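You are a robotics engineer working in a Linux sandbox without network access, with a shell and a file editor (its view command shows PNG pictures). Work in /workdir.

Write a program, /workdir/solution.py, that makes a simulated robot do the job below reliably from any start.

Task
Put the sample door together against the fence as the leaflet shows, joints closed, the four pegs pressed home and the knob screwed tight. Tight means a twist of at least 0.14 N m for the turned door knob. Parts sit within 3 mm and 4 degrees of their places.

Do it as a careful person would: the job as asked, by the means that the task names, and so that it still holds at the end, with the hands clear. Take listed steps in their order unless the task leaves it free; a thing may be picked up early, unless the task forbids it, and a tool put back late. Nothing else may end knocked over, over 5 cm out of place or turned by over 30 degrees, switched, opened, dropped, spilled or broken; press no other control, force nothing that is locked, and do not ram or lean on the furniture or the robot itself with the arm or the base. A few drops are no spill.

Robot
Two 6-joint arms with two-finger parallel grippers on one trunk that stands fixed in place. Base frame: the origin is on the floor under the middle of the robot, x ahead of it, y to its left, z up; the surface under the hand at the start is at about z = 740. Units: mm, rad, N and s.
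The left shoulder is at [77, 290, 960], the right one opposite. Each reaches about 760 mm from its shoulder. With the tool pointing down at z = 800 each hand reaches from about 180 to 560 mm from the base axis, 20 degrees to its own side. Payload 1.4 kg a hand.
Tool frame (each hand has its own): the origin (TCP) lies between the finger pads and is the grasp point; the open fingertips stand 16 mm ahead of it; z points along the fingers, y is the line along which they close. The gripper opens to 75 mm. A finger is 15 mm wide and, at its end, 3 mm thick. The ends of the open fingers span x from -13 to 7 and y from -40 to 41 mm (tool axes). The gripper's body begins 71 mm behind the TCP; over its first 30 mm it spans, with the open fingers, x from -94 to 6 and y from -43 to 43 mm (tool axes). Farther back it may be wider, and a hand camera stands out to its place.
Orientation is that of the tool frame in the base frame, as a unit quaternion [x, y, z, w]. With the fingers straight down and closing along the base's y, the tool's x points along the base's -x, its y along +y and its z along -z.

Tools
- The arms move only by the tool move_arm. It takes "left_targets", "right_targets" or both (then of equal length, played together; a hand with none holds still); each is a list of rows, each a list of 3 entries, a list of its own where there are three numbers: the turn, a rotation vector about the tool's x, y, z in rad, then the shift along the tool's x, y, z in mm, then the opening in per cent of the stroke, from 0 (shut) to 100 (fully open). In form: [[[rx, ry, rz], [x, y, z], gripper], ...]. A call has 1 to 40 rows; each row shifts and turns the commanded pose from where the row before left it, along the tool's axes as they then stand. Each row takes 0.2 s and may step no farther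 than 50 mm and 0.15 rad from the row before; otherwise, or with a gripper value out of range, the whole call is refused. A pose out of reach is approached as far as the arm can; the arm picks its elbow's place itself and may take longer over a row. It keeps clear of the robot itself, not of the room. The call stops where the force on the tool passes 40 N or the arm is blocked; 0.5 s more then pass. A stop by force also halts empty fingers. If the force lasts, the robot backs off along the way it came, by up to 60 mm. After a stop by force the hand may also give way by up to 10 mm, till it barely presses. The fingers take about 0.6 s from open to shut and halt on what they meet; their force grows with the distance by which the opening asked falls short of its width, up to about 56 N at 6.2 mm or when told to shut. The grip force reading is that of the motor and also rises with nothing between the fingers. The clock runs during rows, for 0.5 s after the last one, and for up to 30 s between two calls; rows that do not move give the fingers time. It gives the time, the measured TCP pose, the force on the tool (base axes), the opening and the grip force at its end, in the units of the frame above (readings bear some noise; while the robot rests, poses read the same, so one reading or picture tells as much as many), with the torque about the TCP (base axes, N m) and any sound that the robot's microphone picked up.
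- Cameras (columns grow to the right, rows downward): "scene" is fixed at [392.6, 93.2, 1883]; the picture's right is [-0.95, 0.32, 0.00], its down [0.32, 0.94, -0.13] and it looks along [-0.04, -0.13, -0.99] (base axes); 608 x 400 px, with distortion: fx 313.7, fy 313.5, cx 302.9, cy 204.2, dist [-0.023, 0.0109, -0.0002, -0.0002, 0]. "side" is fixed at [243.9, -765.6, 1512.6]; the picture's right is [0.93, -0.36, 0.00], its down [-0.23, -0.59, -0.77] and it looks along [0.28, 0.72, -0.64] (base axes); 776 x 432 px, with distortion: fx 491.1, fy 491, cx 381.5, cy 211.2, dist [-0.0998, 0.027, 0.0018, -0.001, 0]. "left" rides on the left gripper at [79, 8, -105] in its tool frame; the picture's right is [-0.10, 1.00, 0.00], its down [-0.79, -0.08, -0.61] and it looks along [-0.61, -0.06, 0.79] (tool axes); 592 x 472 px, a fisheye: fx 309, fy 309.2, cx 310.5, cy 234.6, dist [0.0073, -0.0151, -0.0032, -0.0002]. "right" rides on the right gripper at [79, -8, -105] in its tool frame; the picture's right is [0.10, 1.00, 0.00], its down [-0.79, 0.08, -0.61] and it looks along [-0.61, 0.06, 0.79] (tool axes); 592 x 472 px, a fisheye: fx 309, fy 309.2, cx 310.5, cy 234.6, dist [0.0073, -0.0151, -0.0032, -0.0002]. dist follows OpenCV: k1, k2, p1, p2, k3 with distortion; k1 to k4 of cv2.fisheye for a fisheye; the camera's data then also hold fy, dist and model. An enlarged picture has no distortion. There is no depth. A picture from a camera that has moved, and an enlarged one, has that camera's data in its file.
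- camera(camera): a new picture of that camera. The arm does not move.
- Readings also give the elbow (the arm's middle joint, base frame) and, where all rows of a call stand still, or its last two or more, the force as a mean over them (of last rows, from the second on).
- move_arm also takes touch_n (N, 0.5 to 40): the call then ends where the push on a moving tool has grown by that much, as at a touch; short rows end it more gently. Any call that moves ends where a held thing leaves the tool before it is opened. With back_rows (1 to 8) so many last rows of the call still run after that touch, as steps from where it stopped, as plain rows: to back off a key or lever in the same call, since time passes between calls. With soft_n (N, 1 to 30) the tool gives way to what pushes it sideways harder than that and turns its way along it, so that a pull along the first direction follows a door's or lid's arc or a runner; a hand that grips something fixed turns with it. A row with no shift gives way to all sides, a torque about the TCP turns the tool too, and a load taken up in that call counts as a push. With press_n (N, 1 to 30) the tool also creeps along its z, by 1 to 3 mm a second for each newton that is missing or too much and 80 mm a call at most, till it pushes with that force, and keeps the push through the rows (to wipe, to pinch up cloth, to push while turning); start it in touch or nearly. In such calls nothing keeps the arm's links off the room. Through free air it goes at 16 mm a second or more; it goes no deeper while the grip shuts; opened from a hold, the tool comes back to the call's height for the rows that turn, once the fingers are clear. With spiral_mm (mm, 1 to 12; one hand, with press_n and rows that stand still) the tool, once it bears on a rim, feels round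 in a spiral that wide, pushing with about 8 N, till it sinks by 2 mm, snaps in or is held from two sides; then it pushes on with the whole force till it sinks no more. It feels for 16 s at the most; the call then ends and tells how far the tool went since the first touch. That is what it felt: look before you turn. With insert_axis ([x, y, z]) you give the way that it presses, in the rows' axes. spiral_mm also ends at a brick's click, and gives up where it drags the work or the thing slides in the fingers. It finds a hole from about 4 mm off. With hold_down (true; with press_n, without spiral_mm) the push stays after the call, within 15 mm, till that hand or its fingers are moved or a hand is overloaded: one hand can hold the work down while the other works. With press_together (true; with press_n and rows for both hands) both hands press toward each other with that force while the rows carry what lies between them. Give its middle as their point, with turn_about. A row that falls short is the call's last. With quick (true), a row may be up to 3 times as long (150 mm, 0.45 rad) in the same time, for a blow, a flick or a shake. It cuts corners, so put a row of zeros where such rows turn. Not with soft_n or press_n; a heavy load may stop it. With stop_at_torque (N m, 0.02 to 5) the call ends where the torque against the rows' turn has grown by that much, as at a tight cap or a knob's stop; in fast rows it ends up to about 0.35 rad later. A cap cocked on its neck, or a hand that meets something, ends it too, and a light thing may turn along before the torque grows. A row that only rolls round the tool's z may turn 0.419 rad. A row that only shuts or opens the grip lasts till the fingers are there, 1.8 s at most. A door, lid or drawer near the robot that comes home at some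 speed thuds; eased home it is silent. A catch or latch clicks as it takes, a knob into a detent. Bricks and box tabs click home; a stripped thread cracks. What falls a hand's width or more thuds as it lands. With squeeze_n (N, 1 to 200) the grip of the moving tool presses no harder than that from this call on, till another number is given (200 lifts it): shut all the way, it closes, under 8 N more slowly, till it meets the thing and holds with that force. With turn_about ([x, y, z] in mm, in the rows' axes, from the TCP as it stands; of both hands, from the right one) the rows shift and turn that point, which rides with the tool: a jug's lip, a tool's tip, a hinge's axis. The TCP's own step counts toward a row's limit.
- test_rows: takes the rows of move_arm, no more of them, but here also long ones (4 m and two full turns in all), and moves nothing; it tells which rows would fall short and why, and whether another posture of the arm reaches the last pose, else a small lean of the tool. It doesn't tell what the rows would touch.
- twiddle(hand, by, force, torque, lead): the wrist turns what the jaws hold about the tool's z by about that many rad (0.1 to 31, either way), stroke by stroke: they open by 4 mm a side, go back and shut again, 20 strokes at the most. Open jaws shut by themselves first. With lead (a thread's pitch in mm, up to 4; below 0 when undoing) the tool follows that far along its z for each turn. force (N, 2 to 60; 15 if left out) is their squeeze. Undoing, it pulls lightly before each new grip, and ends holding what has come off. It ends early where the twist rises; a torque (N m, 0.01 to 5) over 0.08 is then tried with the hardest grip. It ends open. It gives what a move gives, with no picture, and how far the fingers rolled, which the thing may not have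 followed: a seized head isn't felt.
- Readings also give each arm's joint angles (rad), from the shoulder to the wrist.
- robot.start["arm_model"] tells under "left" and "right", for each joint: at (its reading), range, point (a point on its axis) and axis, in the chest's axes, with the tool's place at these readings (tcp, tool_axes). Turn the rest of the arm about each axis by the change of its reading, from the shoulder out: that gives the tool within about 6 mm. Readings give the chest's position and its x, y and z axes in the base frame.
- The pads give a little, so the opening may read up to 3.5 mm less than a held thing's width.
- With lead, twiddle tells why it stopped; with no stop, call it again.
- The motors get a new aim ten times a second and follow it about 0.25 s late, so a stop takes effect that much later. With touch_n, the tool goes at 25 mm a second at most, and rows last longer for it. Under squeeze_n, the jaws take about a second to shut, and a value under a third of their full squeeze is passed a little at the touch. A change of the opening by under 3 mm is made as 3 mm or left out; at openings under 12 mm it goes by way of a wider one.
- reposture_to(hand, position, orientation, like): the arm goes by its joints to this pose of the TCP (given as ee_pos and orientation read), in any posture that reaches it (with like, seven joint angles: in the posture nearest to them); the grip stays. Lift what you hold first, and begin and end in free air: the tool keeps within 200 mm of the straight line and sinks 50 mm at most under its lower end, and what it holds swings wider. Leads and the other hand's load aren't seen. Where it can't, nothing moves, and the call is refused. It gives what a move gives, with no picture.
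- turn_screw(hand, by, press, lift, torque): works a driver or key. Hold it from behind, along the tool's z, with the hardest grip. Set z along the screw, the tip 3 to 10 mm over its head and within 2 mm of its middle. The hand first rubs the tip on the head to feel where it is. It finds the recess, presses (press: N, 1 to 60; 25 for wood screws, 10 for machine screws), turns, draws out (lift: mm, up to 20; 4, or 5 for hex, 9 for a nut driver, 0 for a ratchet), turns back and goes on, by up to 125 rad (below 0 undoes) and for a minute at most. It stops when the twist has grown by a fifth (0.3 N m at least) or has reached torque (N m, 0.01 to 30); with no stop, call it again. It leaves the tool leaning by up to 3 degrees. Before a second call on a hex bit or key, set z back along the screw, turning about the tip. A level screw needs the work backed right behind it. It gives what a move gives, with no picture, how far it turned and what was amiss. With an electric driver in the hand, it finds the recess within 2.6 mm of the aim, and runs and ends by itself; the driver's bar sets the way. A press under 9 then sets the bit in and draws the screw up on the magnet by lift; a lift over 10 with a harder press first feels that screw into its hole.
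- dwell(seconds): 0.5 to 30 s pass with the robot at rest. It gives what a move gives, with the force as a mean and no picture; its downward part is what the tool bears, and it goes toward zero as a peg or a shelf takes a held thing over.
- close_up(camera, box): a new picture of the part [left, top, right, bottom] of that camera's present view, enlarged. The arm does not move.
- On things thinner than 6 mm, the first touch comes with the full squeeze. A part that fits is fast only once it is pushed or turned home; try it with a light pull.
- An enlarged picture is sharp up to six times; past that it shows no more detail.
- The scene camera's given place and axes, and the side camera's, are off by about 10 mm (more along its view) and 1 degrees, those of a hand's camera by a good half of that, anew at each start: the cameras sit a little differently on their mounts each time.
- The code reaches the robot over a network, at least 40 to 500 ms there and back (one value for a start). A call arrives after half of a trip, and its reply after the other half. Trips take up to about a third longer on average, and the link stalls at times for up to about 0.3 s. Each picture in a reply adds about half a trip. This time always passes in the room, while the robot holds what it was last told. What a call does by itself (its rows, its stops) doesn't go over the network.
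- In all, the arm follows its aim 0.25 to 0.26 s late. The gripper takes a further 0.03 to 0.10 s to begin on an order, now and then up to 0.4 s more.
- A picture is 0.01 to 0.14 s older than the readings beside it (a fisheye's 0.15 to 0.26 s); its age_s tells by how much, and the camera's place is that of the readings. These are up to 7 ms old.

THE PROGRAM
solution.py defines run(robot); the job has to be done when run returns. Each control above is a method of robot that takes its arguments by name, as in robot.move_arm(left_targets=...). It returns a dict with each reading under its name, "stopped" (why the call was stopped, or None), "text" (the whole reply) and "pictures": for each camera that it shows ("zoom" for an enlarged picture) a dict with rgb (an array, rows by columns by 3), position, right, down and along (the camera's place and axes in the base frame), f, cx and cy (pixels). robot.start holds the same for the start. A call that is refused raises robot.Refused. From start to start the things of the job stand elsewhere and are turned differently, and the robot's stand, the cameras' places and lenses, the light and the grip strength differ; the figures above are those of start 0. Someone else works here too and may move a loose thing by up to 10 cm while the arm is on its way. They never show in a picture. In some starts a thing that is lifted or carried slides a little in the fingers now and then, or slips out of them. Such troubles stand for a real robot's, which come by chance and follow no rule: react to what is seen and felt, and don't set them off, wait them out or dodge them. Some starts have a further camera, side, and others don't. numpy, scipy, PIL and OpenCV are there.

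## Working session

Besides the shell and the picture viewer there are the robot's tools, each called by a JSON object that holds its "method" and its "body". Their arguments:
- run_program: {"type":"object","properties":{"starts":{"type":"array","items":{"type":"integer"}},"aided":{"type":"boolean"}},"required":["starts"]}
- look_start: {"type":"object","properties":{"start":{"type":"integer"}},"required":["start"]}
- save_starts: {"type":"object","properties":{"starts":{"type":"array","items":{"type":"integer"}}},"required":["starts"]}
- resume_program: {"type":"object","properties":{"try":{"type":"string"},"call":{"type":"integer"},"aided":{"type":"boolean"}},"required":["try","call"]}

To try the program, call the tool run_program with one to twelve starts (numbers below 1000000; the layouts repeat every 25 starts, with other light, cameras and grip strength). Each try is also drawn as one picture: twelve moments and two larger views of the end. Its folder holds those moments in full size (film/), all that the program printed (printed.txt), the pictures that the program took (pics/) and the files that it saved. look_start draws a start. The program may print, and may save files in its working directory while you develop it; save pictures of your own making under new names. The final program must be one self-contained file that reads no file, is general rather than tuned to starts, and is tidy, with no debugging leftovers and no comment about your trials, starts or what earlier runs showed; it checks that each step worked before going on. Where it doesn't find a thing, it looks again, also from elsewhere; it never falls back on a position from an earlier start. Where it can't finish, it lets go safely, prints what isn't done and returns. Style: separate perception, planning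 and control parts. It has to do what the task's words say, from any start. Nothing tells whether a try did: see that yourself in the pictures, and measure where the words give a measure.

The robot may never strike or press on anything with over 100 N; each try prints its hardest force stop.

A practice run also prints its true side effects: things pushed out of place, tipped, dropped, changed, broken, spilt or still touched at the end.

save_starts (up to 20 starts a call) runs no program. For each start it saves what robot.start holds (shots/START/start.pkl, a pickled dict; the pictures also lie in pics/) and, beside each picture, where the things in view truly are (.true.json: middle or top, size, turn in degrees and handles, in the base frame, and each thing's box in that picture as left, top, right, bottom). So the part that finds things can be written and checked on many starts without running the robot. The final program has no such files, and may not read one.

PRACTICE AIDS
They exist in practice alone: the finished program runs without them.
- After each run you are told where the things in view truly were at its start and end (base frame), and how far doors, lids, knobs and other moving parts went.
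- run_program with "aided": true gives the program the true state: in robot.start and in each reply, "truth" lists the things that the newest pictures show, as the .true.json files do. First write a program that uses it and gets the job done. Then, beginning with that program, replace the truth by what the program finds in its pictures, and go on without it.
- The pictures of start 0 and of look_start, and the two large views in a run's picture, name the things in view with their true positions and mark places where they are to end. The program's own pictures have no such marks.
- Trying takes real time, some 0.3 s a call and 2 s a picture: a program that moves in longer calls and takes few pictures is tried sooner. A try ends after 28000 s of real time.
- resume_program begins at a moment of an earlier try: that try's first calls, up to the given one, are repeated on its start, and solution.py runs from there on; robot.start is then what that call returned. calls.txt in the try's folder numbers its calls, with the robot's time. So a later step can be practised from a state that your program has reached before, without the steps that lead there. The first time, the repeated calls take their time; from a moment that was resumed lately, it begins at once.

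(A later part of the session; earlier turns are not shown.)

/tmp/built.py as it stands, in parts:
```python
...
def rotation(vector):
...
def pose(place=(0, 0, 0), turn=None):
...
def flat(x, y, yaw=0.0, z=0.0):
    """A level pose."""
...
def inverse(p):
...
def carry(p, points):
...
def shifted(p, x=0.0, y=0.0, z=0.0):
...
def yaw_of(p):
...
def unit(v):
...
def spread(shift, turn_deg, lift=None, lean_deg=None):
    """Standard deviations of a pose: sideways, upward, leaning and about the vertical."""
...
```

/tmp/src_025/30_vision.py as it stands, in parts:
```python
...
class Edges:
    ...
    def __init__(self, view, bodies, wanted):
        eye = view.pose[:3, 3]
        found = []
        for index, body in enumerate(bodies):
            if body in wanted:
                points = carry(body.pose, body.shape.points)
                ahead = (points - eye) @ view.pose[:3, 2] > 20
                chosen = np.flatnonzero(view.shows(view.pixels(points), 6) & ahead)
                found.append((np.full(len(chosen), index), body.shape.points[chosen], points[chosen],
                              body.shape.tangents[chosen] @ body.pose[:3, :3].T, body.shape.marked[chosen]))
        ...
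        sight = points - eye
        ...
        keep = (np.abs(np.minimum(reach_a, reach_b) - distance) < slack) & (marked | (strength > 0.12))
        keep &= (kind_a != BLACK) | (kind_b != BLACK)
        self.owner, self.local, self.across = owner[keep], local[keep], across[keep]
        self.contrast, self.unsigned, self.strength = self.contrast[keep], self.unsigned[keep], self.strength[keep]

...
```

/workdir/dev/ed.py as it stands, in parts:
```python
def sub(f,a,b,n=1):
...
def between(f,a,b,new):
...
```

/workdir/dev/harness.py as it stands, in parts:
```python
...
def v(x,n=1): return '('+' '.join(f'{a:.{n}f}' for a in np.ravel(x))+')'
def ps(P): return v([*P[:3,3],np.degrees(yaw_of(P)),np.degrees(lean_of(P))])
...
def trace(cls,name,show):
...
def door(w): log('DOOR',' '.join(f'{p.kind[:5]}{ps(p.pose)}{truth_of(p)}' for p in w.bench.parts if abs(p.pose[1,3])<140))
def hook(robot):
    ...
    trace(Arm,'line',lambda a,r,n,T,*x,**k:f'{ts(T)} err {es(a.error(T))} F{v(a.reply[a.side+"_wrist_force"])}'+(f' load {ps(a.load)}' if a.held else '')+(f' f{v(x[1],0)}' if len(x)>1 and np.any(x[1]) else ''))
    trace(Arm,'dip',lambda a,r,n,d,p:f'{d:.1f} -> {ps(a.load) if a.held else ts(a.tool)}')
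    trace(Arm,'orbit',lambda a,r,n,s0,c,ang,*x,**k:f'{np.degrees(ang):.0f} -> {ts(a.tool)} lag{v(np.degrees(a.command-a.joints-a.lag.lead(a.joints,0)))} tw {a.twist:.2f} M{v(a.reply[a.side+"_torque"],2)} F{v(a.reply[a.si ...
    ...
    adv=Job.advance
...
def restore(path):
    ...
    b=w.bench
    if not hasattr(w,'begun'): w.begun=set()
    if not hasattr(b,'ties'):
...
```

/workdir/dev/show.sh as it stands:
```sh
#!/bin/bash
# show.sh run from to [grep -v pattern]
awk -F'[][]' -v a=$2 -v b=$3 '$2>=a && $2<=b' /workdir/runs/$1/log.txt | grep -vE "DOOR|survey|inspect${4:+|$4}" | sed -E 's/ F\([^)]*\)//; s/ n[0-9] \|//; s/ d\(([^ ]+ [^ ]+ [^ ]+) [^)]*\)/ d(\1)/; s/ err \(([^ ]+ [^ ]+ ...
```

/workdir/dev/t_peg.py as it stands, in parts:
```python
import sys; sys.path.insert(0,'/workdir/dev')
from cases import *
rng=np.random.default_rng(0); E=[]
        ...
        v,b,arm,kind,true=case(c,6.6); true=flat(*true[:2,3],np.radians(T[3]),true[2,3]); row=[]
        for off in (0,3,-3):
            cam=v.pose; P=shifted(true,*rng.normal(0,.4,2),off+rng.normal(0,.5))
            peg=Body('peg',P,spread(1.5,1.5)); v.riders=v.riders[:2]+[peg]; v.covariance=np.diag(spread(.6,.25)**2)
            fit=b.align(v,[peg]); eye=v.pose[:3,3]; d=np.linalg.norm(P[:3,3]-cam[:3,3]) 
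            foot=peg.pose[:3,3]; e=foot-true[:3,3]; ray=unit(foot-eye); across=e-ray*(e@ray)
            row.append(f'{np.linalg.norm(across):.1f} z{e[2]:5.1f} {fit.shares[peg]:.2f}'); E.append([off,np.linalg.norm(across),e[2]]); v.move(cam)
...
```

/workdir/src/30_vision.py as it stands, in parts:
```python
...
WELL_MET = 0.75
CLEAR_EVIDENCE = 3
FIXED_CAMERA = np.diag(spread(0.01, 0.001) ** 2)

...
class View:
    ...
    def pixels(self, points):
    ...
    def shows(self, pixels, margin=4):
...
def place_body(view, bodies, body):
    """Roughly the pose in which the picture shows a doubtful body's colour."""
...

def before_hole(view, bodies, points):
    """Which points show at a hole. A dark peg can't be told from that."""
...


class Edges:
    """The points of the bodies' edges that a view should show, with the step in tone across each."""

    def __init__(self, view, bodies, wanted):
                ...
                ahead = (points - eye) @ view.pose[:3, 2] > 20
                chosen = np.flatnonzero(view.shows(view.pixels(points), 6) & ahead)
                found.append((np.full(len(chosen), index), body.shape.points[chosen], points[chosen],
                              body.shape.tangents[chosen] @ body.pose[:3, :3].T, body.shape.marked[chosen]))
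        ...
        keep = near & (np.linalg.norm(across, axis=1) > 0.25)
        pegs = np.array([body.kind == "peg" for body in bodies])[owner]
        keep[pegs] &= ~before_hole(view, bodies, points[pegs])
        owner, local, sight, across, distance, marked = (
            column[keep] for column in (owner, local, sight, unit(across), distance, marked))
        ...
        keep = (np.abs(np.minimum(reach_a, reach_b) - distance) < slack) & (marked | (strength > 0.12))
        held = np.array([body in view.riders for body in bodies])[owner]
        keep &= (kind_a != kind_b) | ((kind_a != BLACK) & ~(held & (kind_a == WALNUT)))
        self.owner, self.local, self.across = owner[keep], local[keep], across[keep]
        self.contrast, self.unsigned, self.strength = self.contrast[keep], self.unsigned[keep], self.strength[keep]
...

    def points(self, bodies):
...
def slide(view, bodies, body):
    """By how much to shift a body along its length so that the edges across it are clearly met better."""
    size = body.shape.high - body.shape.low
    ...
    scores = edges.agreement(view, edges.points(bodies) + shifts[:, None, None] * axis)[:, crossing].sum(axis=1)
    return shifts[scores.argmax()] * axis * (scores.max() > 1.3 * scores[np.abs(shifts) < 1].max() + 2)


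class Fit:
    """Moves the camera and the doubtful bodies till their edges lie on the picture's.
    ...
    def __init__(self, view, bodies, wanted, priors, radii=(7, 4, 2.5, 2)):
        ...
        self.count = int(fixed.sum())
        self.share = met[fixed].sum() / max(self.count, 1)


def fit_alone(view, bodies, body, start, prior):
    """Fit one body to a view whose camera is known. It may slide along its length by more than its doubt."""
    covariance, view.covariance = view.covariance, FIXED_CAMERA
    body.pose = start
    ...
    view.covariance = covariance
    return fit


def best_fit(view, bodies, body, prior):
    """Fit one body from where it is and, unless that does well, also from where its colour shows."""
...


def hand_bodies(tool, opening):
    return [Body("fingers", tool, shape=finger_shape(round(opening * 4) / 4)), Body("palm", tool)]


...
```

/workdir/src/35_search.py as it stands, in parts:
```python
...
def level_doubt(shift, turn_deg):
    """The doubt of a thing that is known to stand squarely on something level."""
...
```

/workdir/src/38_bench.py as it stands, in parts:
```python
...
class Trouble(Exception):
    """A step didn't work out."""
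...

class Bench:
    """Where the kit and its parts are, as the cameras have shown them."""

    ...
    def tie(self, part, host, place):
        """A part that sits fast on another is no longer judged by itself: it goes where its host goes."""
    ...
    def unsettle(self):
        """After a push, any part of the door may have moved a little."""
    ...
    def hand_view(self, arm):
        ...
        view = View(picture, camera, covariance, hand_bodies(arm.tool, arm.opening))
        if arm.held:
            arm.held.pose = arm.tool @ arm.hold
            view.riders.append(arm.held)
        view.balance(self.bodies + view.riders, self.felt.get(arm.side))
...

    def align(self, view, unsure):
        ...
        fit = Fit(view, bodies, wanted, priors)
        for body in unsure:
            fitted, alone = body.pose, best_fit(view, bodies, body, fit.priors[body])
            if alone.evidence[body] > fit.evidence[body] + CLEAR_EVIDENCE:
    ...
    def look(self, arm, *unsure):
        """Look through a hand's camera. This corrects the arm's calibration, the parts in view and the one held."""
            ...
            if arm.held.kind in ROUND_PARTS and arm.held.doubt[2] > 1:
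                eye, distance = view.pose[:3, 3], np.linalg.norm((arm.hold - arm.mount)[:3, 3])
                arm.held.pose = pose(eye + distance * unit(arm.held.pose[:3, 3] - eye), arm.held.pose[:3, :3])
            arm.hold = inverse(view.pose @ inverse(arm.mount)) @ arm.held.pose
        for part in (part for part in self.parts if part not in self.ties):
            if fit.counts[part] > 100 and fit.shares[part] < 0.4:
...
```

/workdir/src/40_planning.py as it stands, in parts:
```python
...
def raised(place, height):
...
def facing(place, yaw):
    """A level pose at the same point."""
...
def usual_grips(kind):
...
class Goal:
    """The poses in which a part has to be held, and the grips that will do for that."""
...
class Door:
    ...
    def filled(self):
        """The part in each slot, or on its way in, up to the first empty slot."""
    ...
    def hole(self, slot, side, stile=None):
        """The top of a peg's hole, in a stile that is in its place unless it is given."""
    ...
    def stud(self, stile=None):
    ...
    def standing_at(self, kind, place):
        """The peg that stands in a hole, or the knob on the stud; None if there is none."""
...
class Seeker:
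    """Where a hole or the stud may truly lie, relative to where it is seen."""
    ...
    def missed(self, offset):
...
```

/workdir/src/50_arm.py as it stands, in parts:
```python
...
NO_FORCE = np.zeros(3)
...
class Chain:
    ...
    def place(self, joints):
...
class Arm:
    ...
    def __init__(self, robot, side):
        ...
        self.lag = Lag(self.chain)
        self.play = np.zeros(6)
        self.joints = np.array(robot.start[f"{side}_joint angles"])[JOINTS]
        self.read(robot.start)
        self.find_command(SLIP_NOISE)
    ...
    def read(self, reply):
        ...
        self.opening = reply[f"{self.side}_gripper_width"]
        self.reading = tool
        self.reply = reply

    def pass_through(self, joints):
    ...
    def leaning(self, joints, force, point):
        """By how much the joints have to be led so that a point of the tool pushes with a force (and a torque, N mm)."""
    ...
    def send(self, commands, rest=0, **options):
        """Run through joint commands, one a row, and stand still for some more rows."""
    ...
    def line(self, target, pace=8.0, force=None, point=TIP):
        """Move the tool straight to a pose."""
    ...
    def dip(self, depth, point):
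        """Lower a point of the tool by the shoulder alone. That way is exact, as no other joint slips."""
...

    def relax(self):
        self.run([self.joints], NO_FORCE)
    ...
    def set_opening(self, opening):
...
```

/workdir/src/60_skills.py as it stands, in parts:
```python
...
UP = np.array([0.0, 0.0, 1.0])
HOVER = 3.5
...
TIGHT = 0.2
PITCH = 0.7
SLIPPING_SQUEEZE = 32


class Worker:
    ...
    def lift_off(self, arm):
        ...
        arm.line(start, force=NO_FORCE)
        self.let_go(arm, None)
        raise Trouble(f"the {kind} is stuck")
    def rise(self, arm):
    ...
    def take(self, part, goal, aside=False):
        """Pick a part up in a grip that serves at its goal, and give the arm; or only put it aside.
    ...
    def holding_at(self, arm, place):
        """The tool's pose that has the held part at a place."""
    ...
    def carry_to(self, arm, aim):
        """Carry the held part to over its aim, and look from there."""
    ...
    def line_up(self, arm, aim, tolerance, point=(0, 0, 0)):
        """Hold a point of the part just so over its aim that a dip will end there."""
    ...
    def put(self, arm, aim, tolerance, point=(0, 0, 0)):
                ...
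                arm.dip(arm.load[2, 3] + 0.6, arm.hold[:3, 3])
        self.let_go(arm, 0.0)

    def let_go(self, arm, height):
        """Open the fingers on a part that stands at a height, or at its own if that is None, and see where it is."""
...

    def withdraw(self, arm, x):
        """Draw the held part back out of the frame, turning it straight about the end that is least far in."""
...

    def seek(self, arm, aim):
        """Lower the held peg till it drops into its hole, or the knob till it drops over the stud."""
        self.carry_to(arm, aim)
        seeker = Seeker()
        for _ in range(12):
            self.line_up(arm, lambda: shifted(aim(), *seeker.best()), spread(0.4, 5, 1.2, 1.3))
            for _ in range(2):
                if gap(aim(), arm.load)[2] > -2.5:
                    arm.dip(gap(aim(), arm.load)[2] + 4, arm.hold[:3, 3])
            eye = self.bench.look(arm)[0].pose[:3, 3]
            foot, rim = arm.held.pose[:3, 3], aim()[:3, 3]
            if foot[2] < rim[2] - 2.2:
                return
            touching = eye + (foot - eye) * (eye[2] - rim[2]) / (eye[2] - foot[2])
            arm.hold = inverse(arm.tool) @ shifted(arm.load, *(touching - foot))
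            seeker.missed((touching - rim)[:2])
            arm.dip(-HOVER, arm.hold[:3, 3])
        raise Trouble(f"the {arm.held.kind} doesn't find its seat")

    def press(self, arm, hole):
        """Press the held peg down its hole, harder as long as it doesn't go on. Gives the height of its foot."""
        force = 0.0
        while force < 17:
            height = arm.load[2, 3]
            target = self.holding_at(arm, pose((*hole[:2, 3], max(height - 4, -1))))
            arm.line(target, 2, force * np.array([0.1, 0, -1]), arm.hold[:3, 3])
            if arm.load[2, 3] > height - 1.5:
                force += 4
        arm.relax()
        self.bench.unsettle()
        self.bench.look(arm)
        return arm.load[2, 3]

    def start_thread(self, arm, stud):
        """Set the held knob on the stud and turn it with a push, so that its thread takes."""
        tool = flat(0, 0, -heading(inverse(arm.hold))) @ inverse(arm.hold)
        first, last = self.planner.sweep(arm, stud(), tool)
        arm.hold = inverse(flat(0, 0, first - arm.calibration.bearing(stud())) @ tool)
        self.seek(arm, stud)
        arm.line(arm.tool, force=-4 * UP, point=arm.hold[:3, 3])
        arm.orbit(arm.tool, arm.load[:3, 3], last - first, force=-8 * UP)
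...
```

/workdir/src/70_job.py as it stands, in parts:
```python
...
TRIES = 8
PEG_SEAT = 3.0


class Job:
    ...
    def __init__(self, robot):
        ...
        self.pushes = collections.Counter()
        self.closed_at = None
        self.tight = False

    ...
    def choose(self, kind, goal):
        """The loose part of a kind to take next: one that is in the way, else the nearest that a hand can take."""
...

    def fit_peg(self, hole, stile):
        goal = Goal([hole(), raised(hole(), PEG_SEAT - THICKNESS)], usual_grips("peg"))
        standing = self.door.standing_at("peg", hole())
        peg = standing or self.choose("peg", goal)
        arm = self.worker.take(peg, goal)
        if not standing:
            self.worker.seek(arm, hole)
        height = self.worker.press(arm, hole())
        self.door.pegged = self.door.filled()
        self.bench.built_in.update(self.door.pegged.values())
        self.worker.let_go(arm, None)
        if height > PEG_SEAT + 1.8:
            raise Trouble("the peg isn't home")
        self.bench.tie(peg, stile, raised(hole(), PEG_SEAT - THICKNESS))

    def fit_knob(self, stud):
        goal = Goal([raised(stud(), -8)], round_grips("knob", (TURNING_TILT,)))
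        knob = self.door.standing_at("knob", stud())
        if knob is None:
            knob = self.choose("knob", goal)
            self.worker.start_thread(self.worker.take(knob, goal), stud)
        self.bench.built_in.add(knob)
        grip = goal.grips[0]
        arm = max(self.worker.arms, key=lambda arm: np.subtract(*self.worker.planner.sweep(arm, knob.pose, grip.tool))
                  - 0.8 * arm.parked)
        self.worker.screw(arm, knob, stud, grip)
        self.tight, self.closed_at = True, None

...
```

```bash
cd /workdir && cat > /tmp/e.py <<'EOF'
import sys; sys.path.insert(0,'/workdir/dev')
from ed import *
f='src/30_vision.py'
sub(f,'''        held = np.array([body in view.riders for body in bodies])[owner]
        keep &= (kind_a != kind_b) | ((kind_a != BLACK) & ~(held & (kind_a == WALNUT)))
''','''        keep &= (kind_a != BLACK) | (kind_b != BLACK)
''')
sub(f,'''        pegs = np.array([body.kind == "peg" for body in bodies])[owner]
        keep[pegs] &= ~before_hole(view, bodies, points[pegs])
''','')
sub(f,'''                chosen = np.flatnonzero(view.shows(view.pixels(points), 6) & ahead)
''','''                plain = ~in_the_dark(view, bodies, body) if body.kind == "peg" else True
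                chosen = np.flatnonzero(view.shows(view.pixels(points), 6) & ahead & plain)
''')
between(f,'def before_hole','class Edges:','''def in_the_dark(view, bodies, peg):
    """The points of a peg that can't be made out: before a hole, or in the shade of the fingers that hold it."""
    rims = np.vstack([carry(body.pose, body.shape.points[body.shape.marked]) for body in bodies])
    apart = cKDTree(view.pixels(rims)).query(view.pixels(carry(peg.pose, peg.shape.points)))[0]
    return (apart < 8) | ((peg.shape.points[:, 2] > 20) & (peg in view.riders))


''')
sub(f,"(scores.max() > 1.3 * scores[np.abs(shifts) < 1].max() + 2)","(scores.max() > 1.15 * scores[np.abs(shifts) < 1].max() + 1)")
sub(f,"so that the edges across it are clearly met better.","so that the edges across it are met better.")
between(f,'def fit_alone','def hand_bodies','''def fit_alone(view, bodies, body, prior):
    """Fit one body to a view whose camera is known: from where it is, from where its colour shows and from farther
    along its length. A later fit is kept if it is clearly the better one."""
    def attempt(start, centre, rival=None):
        body.pose = start
        fit = Fit(view, bodies, [body], {body: centre}, (4, 3, 2.5, 2))
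        kept = fit if rival is None or fit.beats(rival, body) else rival
        body.pose = kept.poses[body]
        return kept

    covariance, view.covariance = view.covariance, FIXED_CAMERA
    best = attempt(body.pose, prior)
    if best.shares[body] < WELL_MET:
        body.pose = prior
        best = attempt(place_body(view, bodies, body), prior, best)
    shift = slide(view, bodies, body)
    if shift.any():
        best = attempt(shifted(body.pose, *shift), shifted(prior, *shift), best)
    view.covariance = covariance
    return best


''')
sub(f,'''        self.share = met[fixed].sum() / max(self.count, 1)
''','''        self.share = met[fixed].sum() / max(self.count, 1)
        self.poses = {body: body.pose for body in wanted}

    def beats(self, other, body):
        return self.evidence[body] > other.evidence[body] + 3 + 0.02 * other.counts[body]
''')
sub(f,"CLEAR_EVIDENCE = 3\n","")
sub('src/35_search.py',"best_fit(","fit_alone(")
f='src/38_bench.py'
between(f,'''            fitted, alone =''','''        return fit
''','''            alone = fit_alone(view, bodies, body, fit.priors[body])
            if alone.beats(fit, body):
                fit = Fit(view, bodies, wanted, fit.priors | {body: alone.priors[body]}, (4, 2.5, 2))
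            body.pose = fit.poses[body]
''')
sub(f,'''                eye, distance = view.pose[:3, 3], np.linalg.norm((arm.hold - arm.mount)[:3, 3])
                arm.held.pose = pose(eye + distance * unit(arm.held.pose[:3, 3] - eye), arm.held.pose[:3, :3])
            arm.hold = inverse(view.pose @ inverse(arm.mount)) @ arm.held.pose
''','''                arm.held.pose = on_sight_line(view.pose[:3, 3], arm.held.pose, tool @ arm.hold)
            arm.hold = inverse(tool) @ arm.held.pose
''')
sub(f,'''        if arm.held:
            if arm.held.kind in ROUND''','''        if arm.held:
            tool = view.pose @ inverse(arm.mount)
            if arm.held.kind in ROUND''')
sub(f,'''class Bench:''','''def on_sight_line(eye, seen, before):
    """A picture hardly tells how far off a small thing is. In the hand it stays put, or it slides along its axis."""
    sight, away = unit(seen[:3, 3] - eye), before[:3, 3] - eye
    distance = sight @ away
    if np.linalg.norm(distance * sight - away) > 1.6:
        distance = np.linalg.lstsq(np.stack([sight, before[:3, 2]], axis=1), away, rcond=None)[0][0]
    return pose(eye + distance * sight, seen[:3, :3])


class Bench:''')
f='dev/t_peg.py'
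sub(f,"foot=peg.pose[:3,3]; e=foot-true[:3,3]; ray=unit(foot-eye); across=e-ray*(e@ray)","foot=on_sight_line(eye,peg.pose,v.pose@inverse(cam)@P)[:3,3]; ref=foot if off==0 else ref; e=foot-(true[:3,3] if off==0 else ref); across=e[:2]")
sub(f,"*rng.normal(0,.4,2),off+rng.normal(0,.5)","0,0,off")
sub(f,"for off in (0,3,-3):\n            cam","if true[2,3]<23: continue\n        for off in (0,3,-3):\n            cam")
EOF
python3 /tmp/e.py;  timeout 560 python3 dev/t_peg.py 3 15 0 8 2>&1 | tail -70 | awk 'NR%2==0 || NR>40'
```

```text
3 417 z 26 old 3.4 z -1.6 sh 0.63 | 0.1 z  0.2 0.89 | 0.0 z  0.6 0.79 | 0.6 z -2.1 0.79
15 426 z 24 old 1.5 z -0.6 sh 0.70 | 0.2 z -0.0 1.00 | 0.8 z  1.8 0.74 | 0.1 z -2.9 0.69
15 486 z 54 old 1.7 z -1.5 sh 0.57 | 0.4 z  0.6 1.00 | 1.0 z  1.9 1.00 | 0.4 z  0.4 1.00
15 513 z 56 old 0.5 z -0.1 sh 0.58 | 0.6 z  0.3 1.00 | 0.3 z  0.8 0.92 | 0.3 z -2.3 0.74
15 548 z 52 old 2.6 z -1.8 sh 0.38 | 1.3 z -0.0 0.91 | 0.2 z  0.5 0.95 | 0.2 z -0.4 0.85
15 552 z 23 old 6.4 z -4.8 sh 0.53 | 0.3 z -0.3 0.97 | 0.3 z  2.7 0.79 | 0.2 z -2.8 0.79
15 594 z 54 old 1.7 z -0.8 sh 0.52 | 1.0 z -0.7 0.72 | 0.3 z  2.6 0.67 | 0.1 z -3.1 0.75
15 602 z 25 old 3.2 z -2.2 sh 0.18 | 0.4 z  0.1 0.98 | 0.2 z  0.6 0.98 | 0.2 z -1.5 0.79
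15 640 z 52 old 2.8 z -0.7 sh 0.58 | 1.3 z  0.5 0.95 | 1.4 z  1.8 1.00 | 0.7 z  0.5 0.92
15 645 z 24 old 5.3 z -4.0 sh 0.28 | 0.3 z -0.1 0.60 | 0.1 z  2.9 0.38 | 0.1 z -3.0 0.62
0 354 z 54 old 1.4 z -1.2 sh 0.43 | 0.4 z  0.2 0.98 | 1.2 z  1.5 0.78 | 0.4 z -0.4 0.93
0 482 z 52 old 2.1 z  0.4 sh 0.62 | 1.0 z  0.9 1.00 | 1.4 z  1.7 1.00 | 1.0 z  0.7 1.00
0 505 z 56 old 2.2 z -0.9 sh 0.69 | 0.4 z  0.1 1.00 | 0.9 z  1.8 0.83 | 0.2 z -0.4 1.00
0 558 z 24 old 0.7 z  0.3 sh 0.62 | 0.3 z -0.2 1.00 | 0.4 z  2.3 0.75 | 0.1 z -3.0 0.70
0 609 z 52 old 1.5 z  0.3 sh 0.69 | 1.0 z  0.5 0.89 | 0.3 z  0.5 0.93 | 0.3 z -0.8 0.80
8 464 z 50 old 1.2 z  0.3 sh 0.70 | 0.7 z  0.5 0.98 | 1.1 z  1.3 0.82 | 0.5 z -0.3 0.89
8 569 z 52 old 1.8 z  1.1 sh 0.76 | 0.8 z  1.1 1.00 | 1.4 z  1.5 1.00 | 0.9 z  0.0 0.74
8 601 z 52 old 1.6 z -0.7 sh 0.60 | 0.1 z -0.4 0.96 | 0.1 z  2.7 0.70 | 0.2 z -0.6 1.00
8 614 z 27 old 2.3 z -0.9 sh 0.69 | 0.6 z  0.4 0.92 | 0.0 z  2.9 0.87 | 0.1 z -0.0 0.96
8 653 z 25 old 1.3 z -0.6 sh 0.76 | 0.7 z -0.1 0.98 | 0.1 z  1.1 0.91 | 0.1 z -1.2 0.91
8 664 z 24 old 1.4 z  0.1 sh 0.72 | 0.6 z  0.6 1.00 | 0.3 z  0.4 1.00 | 0.3 z  0.2 1.00
8 696 z 51 old 1.5 z  0.4 sh 0.73 | 1.0 z  0.4 1.00 | 0.2 z  0.4 0.95 | 0.2 z -0.1 1.00
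8 698 z 24 old 0.9 z -0.1 sh 0.71 | 0.8 z -0.2 0.98 | 0.5 z  1.9 0.84 | 0.7 z -1.9 0.90
8 706 z 24 old 1.3 z -0.5 sh 0.71 | 1.1 z  0.1 0.98 | 0.6 z  1.8 0.88 | 0.2 z -0.2 1.00
0 [0.55 1.1  1.32] [0.29 0.63 2.24]
3 [0.27 1.25 1.39] [1.47 2.66 3.18]
-3 [0.2  0.63 0.95] [0.66 3.   3.23]
```

```bash
cd /workdir && cat > /tmp/e.py <<'EOF'
import sys; sys.path.insert(0,'/workdir/dev')
from ed import *
sub('src/38_bench.py',"        for body in unsure:\n            alone","        for body in (body for body in unsure if body in wanted):\n            alone")
f='src/50_arm.py'
sub(f,'''        self.play = np.zeros(6)
        self.joints = np.array(robot''','''        self.play = np.zeros(6)
        self.snaps = 0
        self.joints = np.array(robot''')
sub(f,'''        self.reading = tool
''','''        self.reading = tool
        self.snaps += "snap" in str(reply.get("heard"))
''')
sub(f,'''    def relax(self):''','''    def can_push(self, joints, force, point):
        """Whether the robot lets the command lie as far beyond the arm as this push needs."""
        lead = gap(self.chain.place(joints), self.chain.place(joints + self.leaning(joints, force, point)))
        return np.linalg.norm(lead[:3]) < 116 and np.linalg.norm(lead[3:]) < math.radians(15.3)

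    def push(self, joints, force, point):
        """Push on something fixed, which the tool touches with the joints at these readings."""
        self.send([joints + self.lag.lead(joints, 0) + self.leaning(joints, force, point)], rest=1)

    def relax(self):''')
f='src/60_skills.py'
between(f,'    def seek(','    def start_thread','''    def seek(self, arm, aim):
        """Lower the held peg till it goes into its hole, or the knob till it drops over the stud."""
        for _ in range(3):
            self.carry_to(arm, aim)
            seeker = Seeker()
            for _ in range(4):
                self.line_up(arm, lambda: shifted(aim(), *seeker.best()), spread(0.4, 5, 1.2, 1.3))
                for _ in range(2):
                    if gap(aim(), arm.load)[2] > -2.5:
                        arm.dip(gap(aim(), arm.load)[2] + 4, arm.hold[:3, 3])
                if arm.held.kind == "peg" and self.sink(arm, aim()) > 5.5:
                    return
                eye = self.bench.look(arm)[0].pose[:3, 3]
                foot, rim = arm.held.pose[:3, 3], aim()[:3, 3]
                if arm.held.kind == "knob" and foot[2] < rim[2] - 2.2:
                    return
                touching = eye + (foot - eye) * (eye[2] - rim[2]) / (eye[2] - foot[2])
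                arm.hold = inverse(arm.tool) @ shifted(arm.load, *(touching - foot))
                seeker.missed((touching - rim)[:2])
                arm.dip(-HOVER, arm.hold[:3, 3])
        raise Trouble(f"the {arm.held.kind} doesn't find its seat")

    def sink(self, arm, hole):
        """Let the held peg down its hole with a light push. Gives how deep it has gone."""
        force = 0.0
        while force < 9 and arm.load[2, 3] > PEG_SEAT + 0.5:
            height = arm.load[2, 3]
            target = self.holding_at(arm, pose((*hole[:2, 3], max(height - 4, PEG_SEAT - 2))))
            arm.line(target, 2, -force * UP, arm.hold[:3, 3])
            if arm.load[2, 3] > height - 1.5:
                force += 4
        arm.relax()
        return hole[2, 3] - arm.load[2, 3]

    def press(self, arm, snaps):
        """Press the held peg harder and harder till more snaps than these have been heard.

        Where the wrist is too soft for a push straight down, the push leans away from the shoulder.
        """
        joints, point = arm.joints, carry(arm.hold, (0, 0, (THICKNESS - PEG_SEAT) / 2))
        bearing = arm.calibration.bearing(arm.load)
        for force, sway in [(force, 0) for force in range(9, 31, 3)] + [(28, -0.08), (28, 0.08), (24, 0), (30, 0)]:
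            pushes = (rotation((0, 0, bearing)) @ (share, sway, -1) * force for share in np.arange(0.05, 0.56, 0.05))
            push = next((push for push in pushes if arm.can_push(joints, push, point)), None)
            if arm.snaps == snaps and push is not None:
                arm.push(joints, push, point)
        arm.push(joints, NO_FORCE, point)
        self.bench.unsettle()

''')
sub(f,"PITCH = 0.7\n","PITCH = 0.7\nPEG_SEAT = 3.0\n")
f='src/70_job.py'
sub(f,"PEG_SEAT = 3.0\n","")
between(f,'    def fit_peg','    def fit_knob','''    def fit_peg(self, hole, stile):
        """A peg is home once it has been heard to snap in. If it stays high, the frame is closed again first."""
        goal = Goal([hole(), raised(hole(), PEG_SEAT - THICKNESS)], usual_grips("peg"))
        standing = self.door.standing_at("peg", hole())
        peg = standing or self.choose("peg", goal)
        arm = self.worker.take(peg, goal)
        snaps = arm.snaps
        if standing:
            self.worker.sink(arm, hole())
        else:
            self.worker.seek(arm, hole)
        self.door.pegged = self.door.filled()
        self.bench.built_in.update(self.door.pegged.values())
        self.worker.press(arm, snaps)
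        height = max(arm.load[2, 3], PEG_SEAT)
        self.worker.let_go(arm, pose((*hole()[:2, 3], height)))
        if arm.snaps == snaps:
            if height > PEG_SEAT + 3:
                self.closed_at = None
                raise Trouble("the peg sticks in its hole")
            self.silent[peg] += 1
            if self.silent[peg] < 3:
                raise Trouble("the peg hasn't snapped in")
            print(f"While {self.task}: it is down as far as it goes, but it wasn't heard to snap in.")
        self.bench.tie(peg, stile, raised(hole(), PEG_SEAT - THICKNESS))

''')
sub(f,"        self.closed_at = None\n        self.tight","        self.silent = collections.Counter()\n        self.closed_at = None\n        self.tight")
f='src/60_skills.py'
between(f,'    def let_go','    def withdraw','''    def let_go(self, arm, place=None):
        """Open the fingers on a part that stands at a place, or else where the hand has it, and see where it is."""
        part, load = arm.held, arm.load
        arm.held = None
        self.bench.parts.append(part)
        part.pose = facing(load if place is None else place, yaw_of(load))
        part.doubt = level_doubt(1.5, 1) if place is not None and place[2, 3] == 0 else spread(0.3, 0.01, 2, 0.03)
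        arm.set_opening(arm.opening + 2 + 2 * FINGER_ROOM)
        self.rise(arm)
        self.bench.look(arm, part)

''')
sub(f,"self.let_go(arm, 0.0)","self.let_go(arm, flat(*arm.load[:2, 3]))")
sub(f,"self.let_go(arm, None)","self.let_go(arm)",0)
sub('dev/harness.py',"    if not hasattr(w,'begun')","    if not hasattr(w,'silent'): w.silent=collections.Counter()\n    for a in w.worker.arms: a.snaps=getattr(a,'snaps',0)\n    for p in w.bench.parts+[a.held for a in w.worker.arms if a.held]: p.shape=SHAPES[p.kind]\n    if not hasattr(w,'begun')")
sub('dev/harness.py',"    trace(Arm,'dip'","    trace(Arm,'push',lambda a,r,n,q,f,p:f'f{v(f,0)} F{v(a.reply[a.side+\"_wrist_force\"])} load {ps(a.load)}')\n    trace(Arm,'dip'")
EOF
python3 /tmp/e.py; grep -n "let_go" src/*; W=200 dev/show.sh 031_start12 403 560 "settle|swing" | head -120
```

```text
src/60_skills.py:48:        self.let_go(arm)
src/60_skills.py:202:        self.let_go(arm, flat(*arm.load[:2, 3]))
src/60_skills.py:204:    def let_go(self, arm, place=None):
src/60_skills.py:366:        self.let_go(arm)
src/60_skills.py:435:        return self.let_go(arm)
src/70_job.py:142:        self.worker.let_go(arm, pose((*hole()[:2, 3], height)))
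[403] look #92 l (-74.2 109.2 68.7 1.1 27.2) sh 0.74/1418 d(0.3 0.1 -0.2) rail (20.9 111.4 0 -179.8 0) 0.87/231 T(0.1 -1.4 0 -180 0)
[403] ===== laying the tongued stile t=703 real=1231
[403] fetch tongued stile right grip (5.5 -1 17.6 91 19.4) open 59 final False
[406] look #93 r (-161.3 -353.3 65.5 -77.9 19.8) sh 0.74/818 d(1.2 1.6 1) tongued (-156.6 -352.8 -3.5 -169.4 21.9) 0.71/190 T(0.3 0.2 1 -170 19)
[406] fetch tongued stile right grip (-1 0.8 19.2 -89.2 20.1) open 59 final False
[408] look #94 r (-160.8 -350.7 66.4 -78.2 20.4) sh 0.72/832 d(0.4 -0.1 0.4) tongued (-160.7 -352.3 -9.7 11.4 15.5) 0.51/193 T(-1.8 -0.6 5 -170 19)
[410] line (-164.2 -352.1 31.2 -77.8 20.1) e(-4.2 0.3 0.4)
[411] look #95 r (-158.9 -352.2 31.5 -77.1 20.7) sh 0.74/714 d(1.1 0.2 0.7) tongued (-160.4 -351.3 -6.5 11.5 16.8) 0.61/155 T(-1.8 -1.8 1.9 -170 19)
[412] line (-164.1 -350.9 12.4 -77.7 20.1) e(-1.6 0.6 0.5)
[417] look #96 r (-166.6 -350.4 12.8 -80.7 18.9) sh 0.79/493 d(-0.7 -0.9 -0.2) tongued (-161.7 -350.7 -8.3 4.9 14.8) 0.66/126 T(-5 -3.3 -1.3 -175 48)
[417] pick tongued stile opening 41.8 force 55.2
[418] line (-166.6 -350.4 32.8 -80.7 18.9) e(-0.1 0.2 2.7) load (-161.8 -350.7 8.9 4.3 14.4)
[419] line (-166.5 -350.6 76.9 -81.5 18.5) e(0 -0.2 2.2) load (-161.8 -350.6 53.6 4.2 14.3)
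[420] look #97 r (-166 -349.8 75.4 -81.4 18.7) sh 0.83/594 d(0.5 0.7 0.7) tongued (-161.2 -349.6 53.5 7.2 12.2) 0.48/151 T(-5.1 -5.5 -3.2 -173 49)
[422] look #98 r (-122 -272 75.8 -88.7 6.7) sh 0.81/600 d(-1.9 -1.1 0) tongued (-122 -272.1 53.5 0 0.6) 0.38/199 T(-5.4 -6 -1.1 -180 37)
[423] line (-119.8 -270 46.3 -88.7 6.1) e(0.4 0.8 1.3) load (-120.4 -270.9 22.7 0 0.3)
[424] line (-119.8 -270 27.8 -88.7 6.1) e(1.2 -0.2 -1.6) load (-121.4 -269.9 7.1 0 0.4)
[425] look #99 r (-121 -271 29.7 -88.8 5.7) sh 0.80/277 d(0 -1.2 0.4) tongued (-121.4 -270.8 7.6 -0.1 0.4) 0.45/200 T(-5.2 -6.3 -1.1 -180 36)
[434] look #100 r (-120.9 -270.9 29.4 -88.9 5.8) sh 0.79/277 d(-0.3 0.3 0.2) tongued (-121.3 -270.6 7.3 -0.1 0.5) 0.44/198 T(-5.2 -5.6 -0.8 -180 36)
[443] look #101 r (-120.6 -270.7 29.6 -88.9 5.8) sh 0.81/277 d(0 0.1 0.1) tongued (-121 -270.1 7.5 -0.1 0.5) 0.46/197 T(-5.5 -6.1 -1 -180 36)
[452] dip 8.1 -> (-121.1 -269.9 7 0 0.5)
[453] dip 7.6 -> (-121 -269.9 7.1 -0.1 0.5)
[454] dip 7.7 -> (-121 -269.9 7.1 -0.1 0.5)
[456] line (-122.7 -270.9 67.2 -88.9 4.8) e(-7 -1 -1.8)
[457] look #102 r (-115.2 -269.3 69.3 -88.9 6.3) sh 0.57/801 d(0.5 0.6 0.3) tongued (-115.9 -270 0 0.6 0) 0.13/287 T(0.4 -6 -0.5 -180 0) LOW tongu(-116 -270)0.13/287
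[457] fetch tongued stile right grip (2.5 -2.9 20.3 90 20) open 59 final True
[460] look #103 r (-113.4 -269.8 72.1 90.5 20.2) sh 0.60/988 d(-0.6 1.1 1.6) tongued (-114.6 -272.5 0 0.1 0) 0.52/283 T(-0.9 -3.5 -0.5 -180 0)
[462] line (-112.1 -275.5 42.3 90.1 20) e(-1.1 -0.3 1.3)
[463] look #104 r (-110.6 -275 41.9 90.2 20) sh 0.50/875 d(0.4 0.1 1) tongued (-114.2 -272.7 0 0.2 0) 0.36/306 T(-1.3 -3.3 -0.5 -180 0) LOW tongu(-114 -273)0.36/306
[464] line (-111.7 -275.6 20.2 90.2 20) e(0.7 -0.1 -0.6)
[466] look #105 r (-115.2 -275.3 20.7 90.1 20.2) sh 0.55/347 d(-0.6 0.1 0.2) tongued (-115.7 -272.6 0.1 -0.1 0.8) 0.35/252 T(-1.9 -3.2 0.4 -180 0)
[466] pick tongued stile opening 42.6 force 54.8
[467] line (-115.2 -275.3 40.7 90.1 20.2) e(3.4 0.9 3.5) load (-119.5 -273.6 16.6 -0.3 1.5)
[468] line (-118.6 -276.2 72.8 89.9 20) e(2.4 0.6 2.4) load (-122 -274.3 49.8 -0.7 2)
[470] look #106 r (-114 -8.4 69.7 89.9 18.9) sh 0.80/356 d(0.4 -2.1 -1.3) tongued (-114.1 -5.9 50.1 -0.9 1.1) 0.42/235 T(-2.5 -3.9 -2.6 -180 2)
[471] line (-112.1 -1.6 43.6 90.8 18) e(0.2 -2.3 -2.4) load (-112.1 3.2 26.4 -0.1 0.8)
[472] line (-112.1 -1.6 25.1 90.8 18) e(3.3 2.8 0.2) load (-115.3 -2.3 5.3 0.1 0.2)
[473] look #107 r (-115.1 -4 25.4 91 17.9) sh 0.64/298 d(0.2 0.4 0.4) tongued (-116.1 -2.2 3.1 0.8 1.3) 0.46/261 T(-1.5 -4.1 0.4 -179 2)
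[480] look #108 r (-113.1 -0.7 23.8 90.2 19.3) sh 0.70/328 d(-0.3 -0.4 -0.8) tongued (-113.8 1.7 1.2 0.1 0.6) 0.47/262 T(-1.6 -3.6 1.2 -180 2)
[488] look #109 r (-111.3 -2.6 25.2 90 18.8) sh 0.70/325 d(1.1 -1.3 -0.9) tongued (-111.9 -0.5 2.6 -0.2 0.6) 0.47/263 T(-1.4 -3.5 0.9 -180 2)
[491] dip 3.2 -> (-113 0.1 -1 -0.2 0.3)
[493] line (-110.3 -0.5 68.3 90.1 19.2) e(-0.2 1.3 -1.4)
[494] look #110 r (-110 -2 70.1 90.1 19.4) sh 0.70/867 d(0 -0.2 0.4) tongued (-114 0.5 0 0 0) 0.52/292 T(-0.5 -3.5 -0.5 -180 0)
[501] look #111 l (-153.9 3.2 69.5 0.1 24.9) sh 0.77/1880 d(-1 0.7 -0.6) tongued (-111.1 -0.8 0 -0.2 0) 0.88/399 T(-3.4 -2.2 -0.5 -180 0)
[503] line (-150.3 -0.7 21.8 -0.2 25) e(0.1 -1 1.7)
[505] line (-140.3 0.8 21.7 0 25) e(-1.1 2.3 -0.4) f(1 0 0)
[506] look #112 l (-139.3 -1.1 22.2 0.1 25.3) sh 0.77/1022 d(-0.1 0.5 0.1) tongued (-99.3 -1.1 0 -0.3 0) 0.80/331 T(-3.2 -1.9 -0.5 -180 0)
[507] line (-136.3 2 21.7 0 25) e(1.3 0.8 1) f(1 0 0)
[508] look #113 l (-138.1 1.4 20.6 0 24.8) sh 0.75/1002 d(-0.4 0.2 -0.1) tongued (-98.7 -1.3 0 -0.2 0) 0.82/328 T(-2.8 -1.6 -0.5 -180 0)
[509] line (-132.3 3.3 21.7 0 25) e(5.3 1.6 0.8) f(1 0 0)
[510] look #114 l (-138.3 1.6 20.8 -0.3 24) sh 0.79/1015 d(-0.6 -0.1 -0.2) tongued (-98.7 -1.6 0 -0.1 0) 0.78/325 T(-2.8 -1.4 -0.5 -180 0)
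[511] line (-128.3 4.9 21.7 0 25) e(9.2 2.8 1.1) f(1 0 0)
[512] look #115 l (-138 1.7 20.7 -0.4 23.9) sh 0.76/1015 d(-0.5 -0.4 0) tongued (-98.5 -1.5 0 -0.1 0) 0.76/325 T(-3 -1.5 -0.5 -180 0)
[513] line (-124.3 6.5 21.7 0 25) e(13.3 4.4 1) f(1 0 0)
[514] look #116 l (-138 1.8 20.9 -0.6 23.3) sh 0.79/1023 d(-0.4 -0.2 0.2) tongued (-98.6 -1.4 0 -0.1 0) 0.75/325 T(-2.9 -1.6 -0.5 -180 0)
[515] line (-123.8 8 21.7 0 25) e(14.2 6.2 0.6) f(1 0 0)
[516] look #117 l (-138.1 1.9 21.2 -0.6 22.9) sh 0.78/1031 d(-0.1 0.1 0) tongued (-98.6 -1.6 0 -0.1 0) 0.75/326 T(-2.9 -1.4 -0.5 -180 0)
[517] line (-123.9 9.6 21.7 0 25) e(14.5 7.3 0.8) f(1 0 0)
[518] look #118 l (-138.1 2.3 21.2 -0.7 22.9) sh 0.77/1029 d(0.3 -0.1 0.3) tongued (-98.6 -1.3 0 -0.2 0) 0.72/324 T(-2.9 -1.7 0.5 -180 0)
[519] line (-123.9 11.1 21.7 0 25) e(14.3 8.2 0.5) f(1 0 0)
[520] look #119 l (-138.3 2.7 21.3 -0.9 22.8) sh 0.79/1031 d(-0.1 -0.2 0.1) tongued (-98.6 -0.9 0 -0.2 0) 0.74/324 T(-2.9 -2.1 0.5 -180 0)
[521] line (-123.8 12.5 21.7 0 25) e(15.5 8.5 0.8) f(1 0 0)
[522] look #120 l (-138.5 3.1 21.9 -0.9 22.8) sh 0.79/1038 d(0.8 -1 0.9) tongued (-98.5 -0.4 0 -0.2 0) 0.73/325 T(-3 -2.6 -0.5 -180 0)
[523] line (-123.8 13.8 21.7 0 25) e(14.9 10.4 0.3) f(1 0 0)
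[524] look #121 l (-138.5 3.1 21.8 -1.1 22.7) sh 0.80/1043 d(0.2 -0.3 0.4) tongued (-98.6 -0.7 0 -0.1 0) 0.76/326 T(-2.9 -2.2 0.5 -180 0)
[525] line (-123.8 15.2 21.7 0 25) e(14.6 11.8 -0.1) f(1 0 0)
[526] look #122 l (-138.6 3.2 21.9 -1.2 22.8) sh 0.80/1045 d(-0.2 -0.2 0.1) tongued (-98.5 -0.8 0 -0.1 0) 0.73/325 T(-3 -2.2 0.5 -180 0)
[527] line (-123.8 16.5 21.7 0 25) e(14.9 12.9 -0.3) f(1 0 0)
[528] look #123 l (-138.8 3.5 22.1 -1.4 23) sh 0.80/1043 d(-0.1 0 0) tongued (-98.5 -0.6 0 -0.1 0) 0.75/326 T(-3 -2.3 0.5 -180 0)
[529] line (-121.8 17 21.7 -0.1 25) e(16 13.9 -1)
[530] line (-137.5 17 21.7 -0.1 25) e(-1.2 13.8 -2.9) f(8 0 0)
[531] line (-142.3 1.7 25.7 0.5 25) e(-5.2 -0.3 -1.8)
[532] line (-137.2 2 68.3 0.9 25.5) e(-0.2 -0.4 2.2)
[533] look #124 l (-136.5 4.5 65.6 1.1 25.7) sh 0.73/1696 d(0.5 2 -0.5) tongued (-98.1 -14.6 0 -0.1 0) 0.62/379 T(-3.4 12.6 -0.5 -180 0)
[533] ===== laying the tongued stile t=886 real=1625
[533] fetch tongued stile left grip (2.5 1.5 19.9 -90 10) open 59 final True
[535] look #125 l (-95.2 -8.4 69 -89.3 9.5) sh 0.53/792 d(0.4 1.5 0.5) tongued (-101.7 -14.6 0 -0.2 0) 0.29/314 T(0.2 12.6 -0.5 -180 0) LOW tongu(-102 -15)0.29/314
[535] fetch tongued stile left grip (2.5 50 19 90 0) open 59 final True
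[537] look #126 l (-100.7 -64.6 64.8 -90.6 0.1) sh 0.68/675 d(0 -0.4 -0.2) tongued (-97.8 -14.6 0 179.8 0) 0.44/241 T(1.3 12.6 -0.5 -180 0)
[537] fetch tongued stile left grip (2.5 1.5 19.9 -90 10) open 59 final True
[539] look #127 l (-102 -13.7 66.3 -90.3 9.1) sh 0.57/789 d(0.2 1.4 0.4) tongued (-101.9 -14.6 0 -0.2 0) 0.38/308 T(0.4 12.6 -0.5 -180 0) LOW tongu(-102 -15)0.38/308
[539] fetch tongued stile left grip (2.5 50 19 90 0) open 59 final True
[541] look #128 l (-97 -63.6 67.7 -90 0.7) sh 0.67/744 d(0.5 -0.5 0.4) tongued (-97.7 -14.6 0 179.7 0) 0.44/245 T(1.2 12.6 -0.5 -180 0)
[543] line (-100.4 -64.6 41 -90.3 0) e(-0.1 -2.6 1.3)
[544] look #129 l (-100.5 -61.3 39.3 -90.1 0.6) sh 0.64/559 d(-0.2 0.7 -0.4) tongued (-97.6 -14.6 0 179.7 0) 0.40/234 T(1.1 12.6 -0.5 -180 0) LOW tongu(-98 -15)0.40/234
[545] line (-100.4 -64.6 19 -90.3 0) e(-1 -1.7 -1.2)
[551] look #130 l (-100.5 -64 20.4 -90.5 0.8) sh 0.83/231 d(-0.4 -0.2 0) tongued (-98.5 -14.8 0.1 179.8 1.2) 0.46/180 T(0.7 12.8 0.4 -180 0)
[551] pick tongued stile opening 42.6 force 54.9
[552] line (-100.5 -64 40.4 -90.5 0.8) e(-1 0.1 5.9) load (-97.5 -14.8 14.4 179.9 1.2)
[553] line (-99.5 -64.1 72 -90.5 0.9) e(0 -0.9 5.6) load (-97.6 -13.9 46.3 179.9 1.1)
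[555] look #131 l (-113.1 51.1 68.3 89.4 1.1) sh 0.78/433 d(0.9 1 0.8) tongued (-115.7 2.2 47.7 -0.4 1.1) 0.45/187 T(1.2 -14.9 -2.2 0 2)
[556] line (-109.7 49.4 43.7 89.7 0.6) e(0.3 -3.3 0.1) load (-112 3.7 23.2 0.4 0.8)
[558] line (-109.7 49.4 25.2 89.7 0.6) e(1.6 -1.3 -0.3) load (-113.5 1.4 5.8 0.2 0.2)
[559] look #132 l (-111.4 51.1 25.4 89.9 0.8) sh 0.78/316 d(-0.1 0.4 -0.2) tongued (-113.6 1.9 5.7 0.2 0.3) 0.46/188 T(2.1 -14.8 -1.2 0 1)
```

```bash
cd /workdir && grep -h "STOP" runs/031_*/log.txt | cut -c1-260; grep -h TROUBLE runs/031_*/log.txt | cut -c1-160; grep -l "left the tool" runs/*/log.txt
```

```text
[301] move_arm {} STOP: stopped in row 2 (right hand): the held thing left the tool; the commanded pose is now the measured one [('t', 648.5)]
[96] move_arm {} STOP: stopped in row 8 (left hand): the held thing left the tool; the commanded pose is now the measured one [('t', 176.0)]
[148] move_arm {} STOP: stopped in row 20 (left hand): the held thing left the tool; the commanded pose is now the measured one [('t', 270.7)]
[385] move_arm {} STOP: stopped in row 2 (left hand): the held thing left the tool; the commanded pose is now the measured one [('t', 676.6)]
[348] move_arm {} STOP: stopped in row 2 (left hand): the held thing left the tool; the commanded pose is now the measured one [('t', 666.0)]
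[317] move_arm {} STOP: stopped in row 2 (left hand): the held thing left the tool; the commanded pose is now the measured one [('t', 637.7)]
[343] move_arm {} STOP: stopped in row 2 (left hand): the held thing left the tool; the commanded pose is now the measured one [('t', 684.8)]
[448] move_arm {} STOP: stopped in row 7 (right hand): the arm was blocked; the commanded pose is now the measured one [('t', 867.8), ('stops so far', 1)]
[415] move_arm {} STOP: stopped in row 2 (right hand): the held thing left the tool; the commanded pose is now the measured one [('t', 808.0)]
[529] settle TROUBLE the left hand is held back by [ 8. -5. 10.] mm
[529] pick TROUBLE the left hand is held back by [ 8. -5. 10.] mm
[562] settle TROUBLE the left hand is held back by [ 2. -3.  4.] mm
[562] pick TROUBLE the left hand is held back by [ 2. -3.  4.] mm
[96] swing TROUBLE the left arm stopped short: stopped in row 8 (left hand): the held thing left the tool; the commanded pose is now the measured one
[148] swing TROUBLE the left arm stopped short: stopped in row 20 (left hand): the held thing left the tool; the commanded pose is now the measured one
[12] swing TROUBLE the right arm can't reach [-177.  179.   68.]
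[448] line TROUBLE the right arm stopped short: stopped in row 7 (right hand): the arm was blocked; the commanded pose is now the measured one
runs/021_start14/log.txt
runs/031_start11/log.txt
runs/031_start12/log.txt
runs/031_start15/log.txt
runs/031_start3/log.txt
runs/031_start8/log.txt
```

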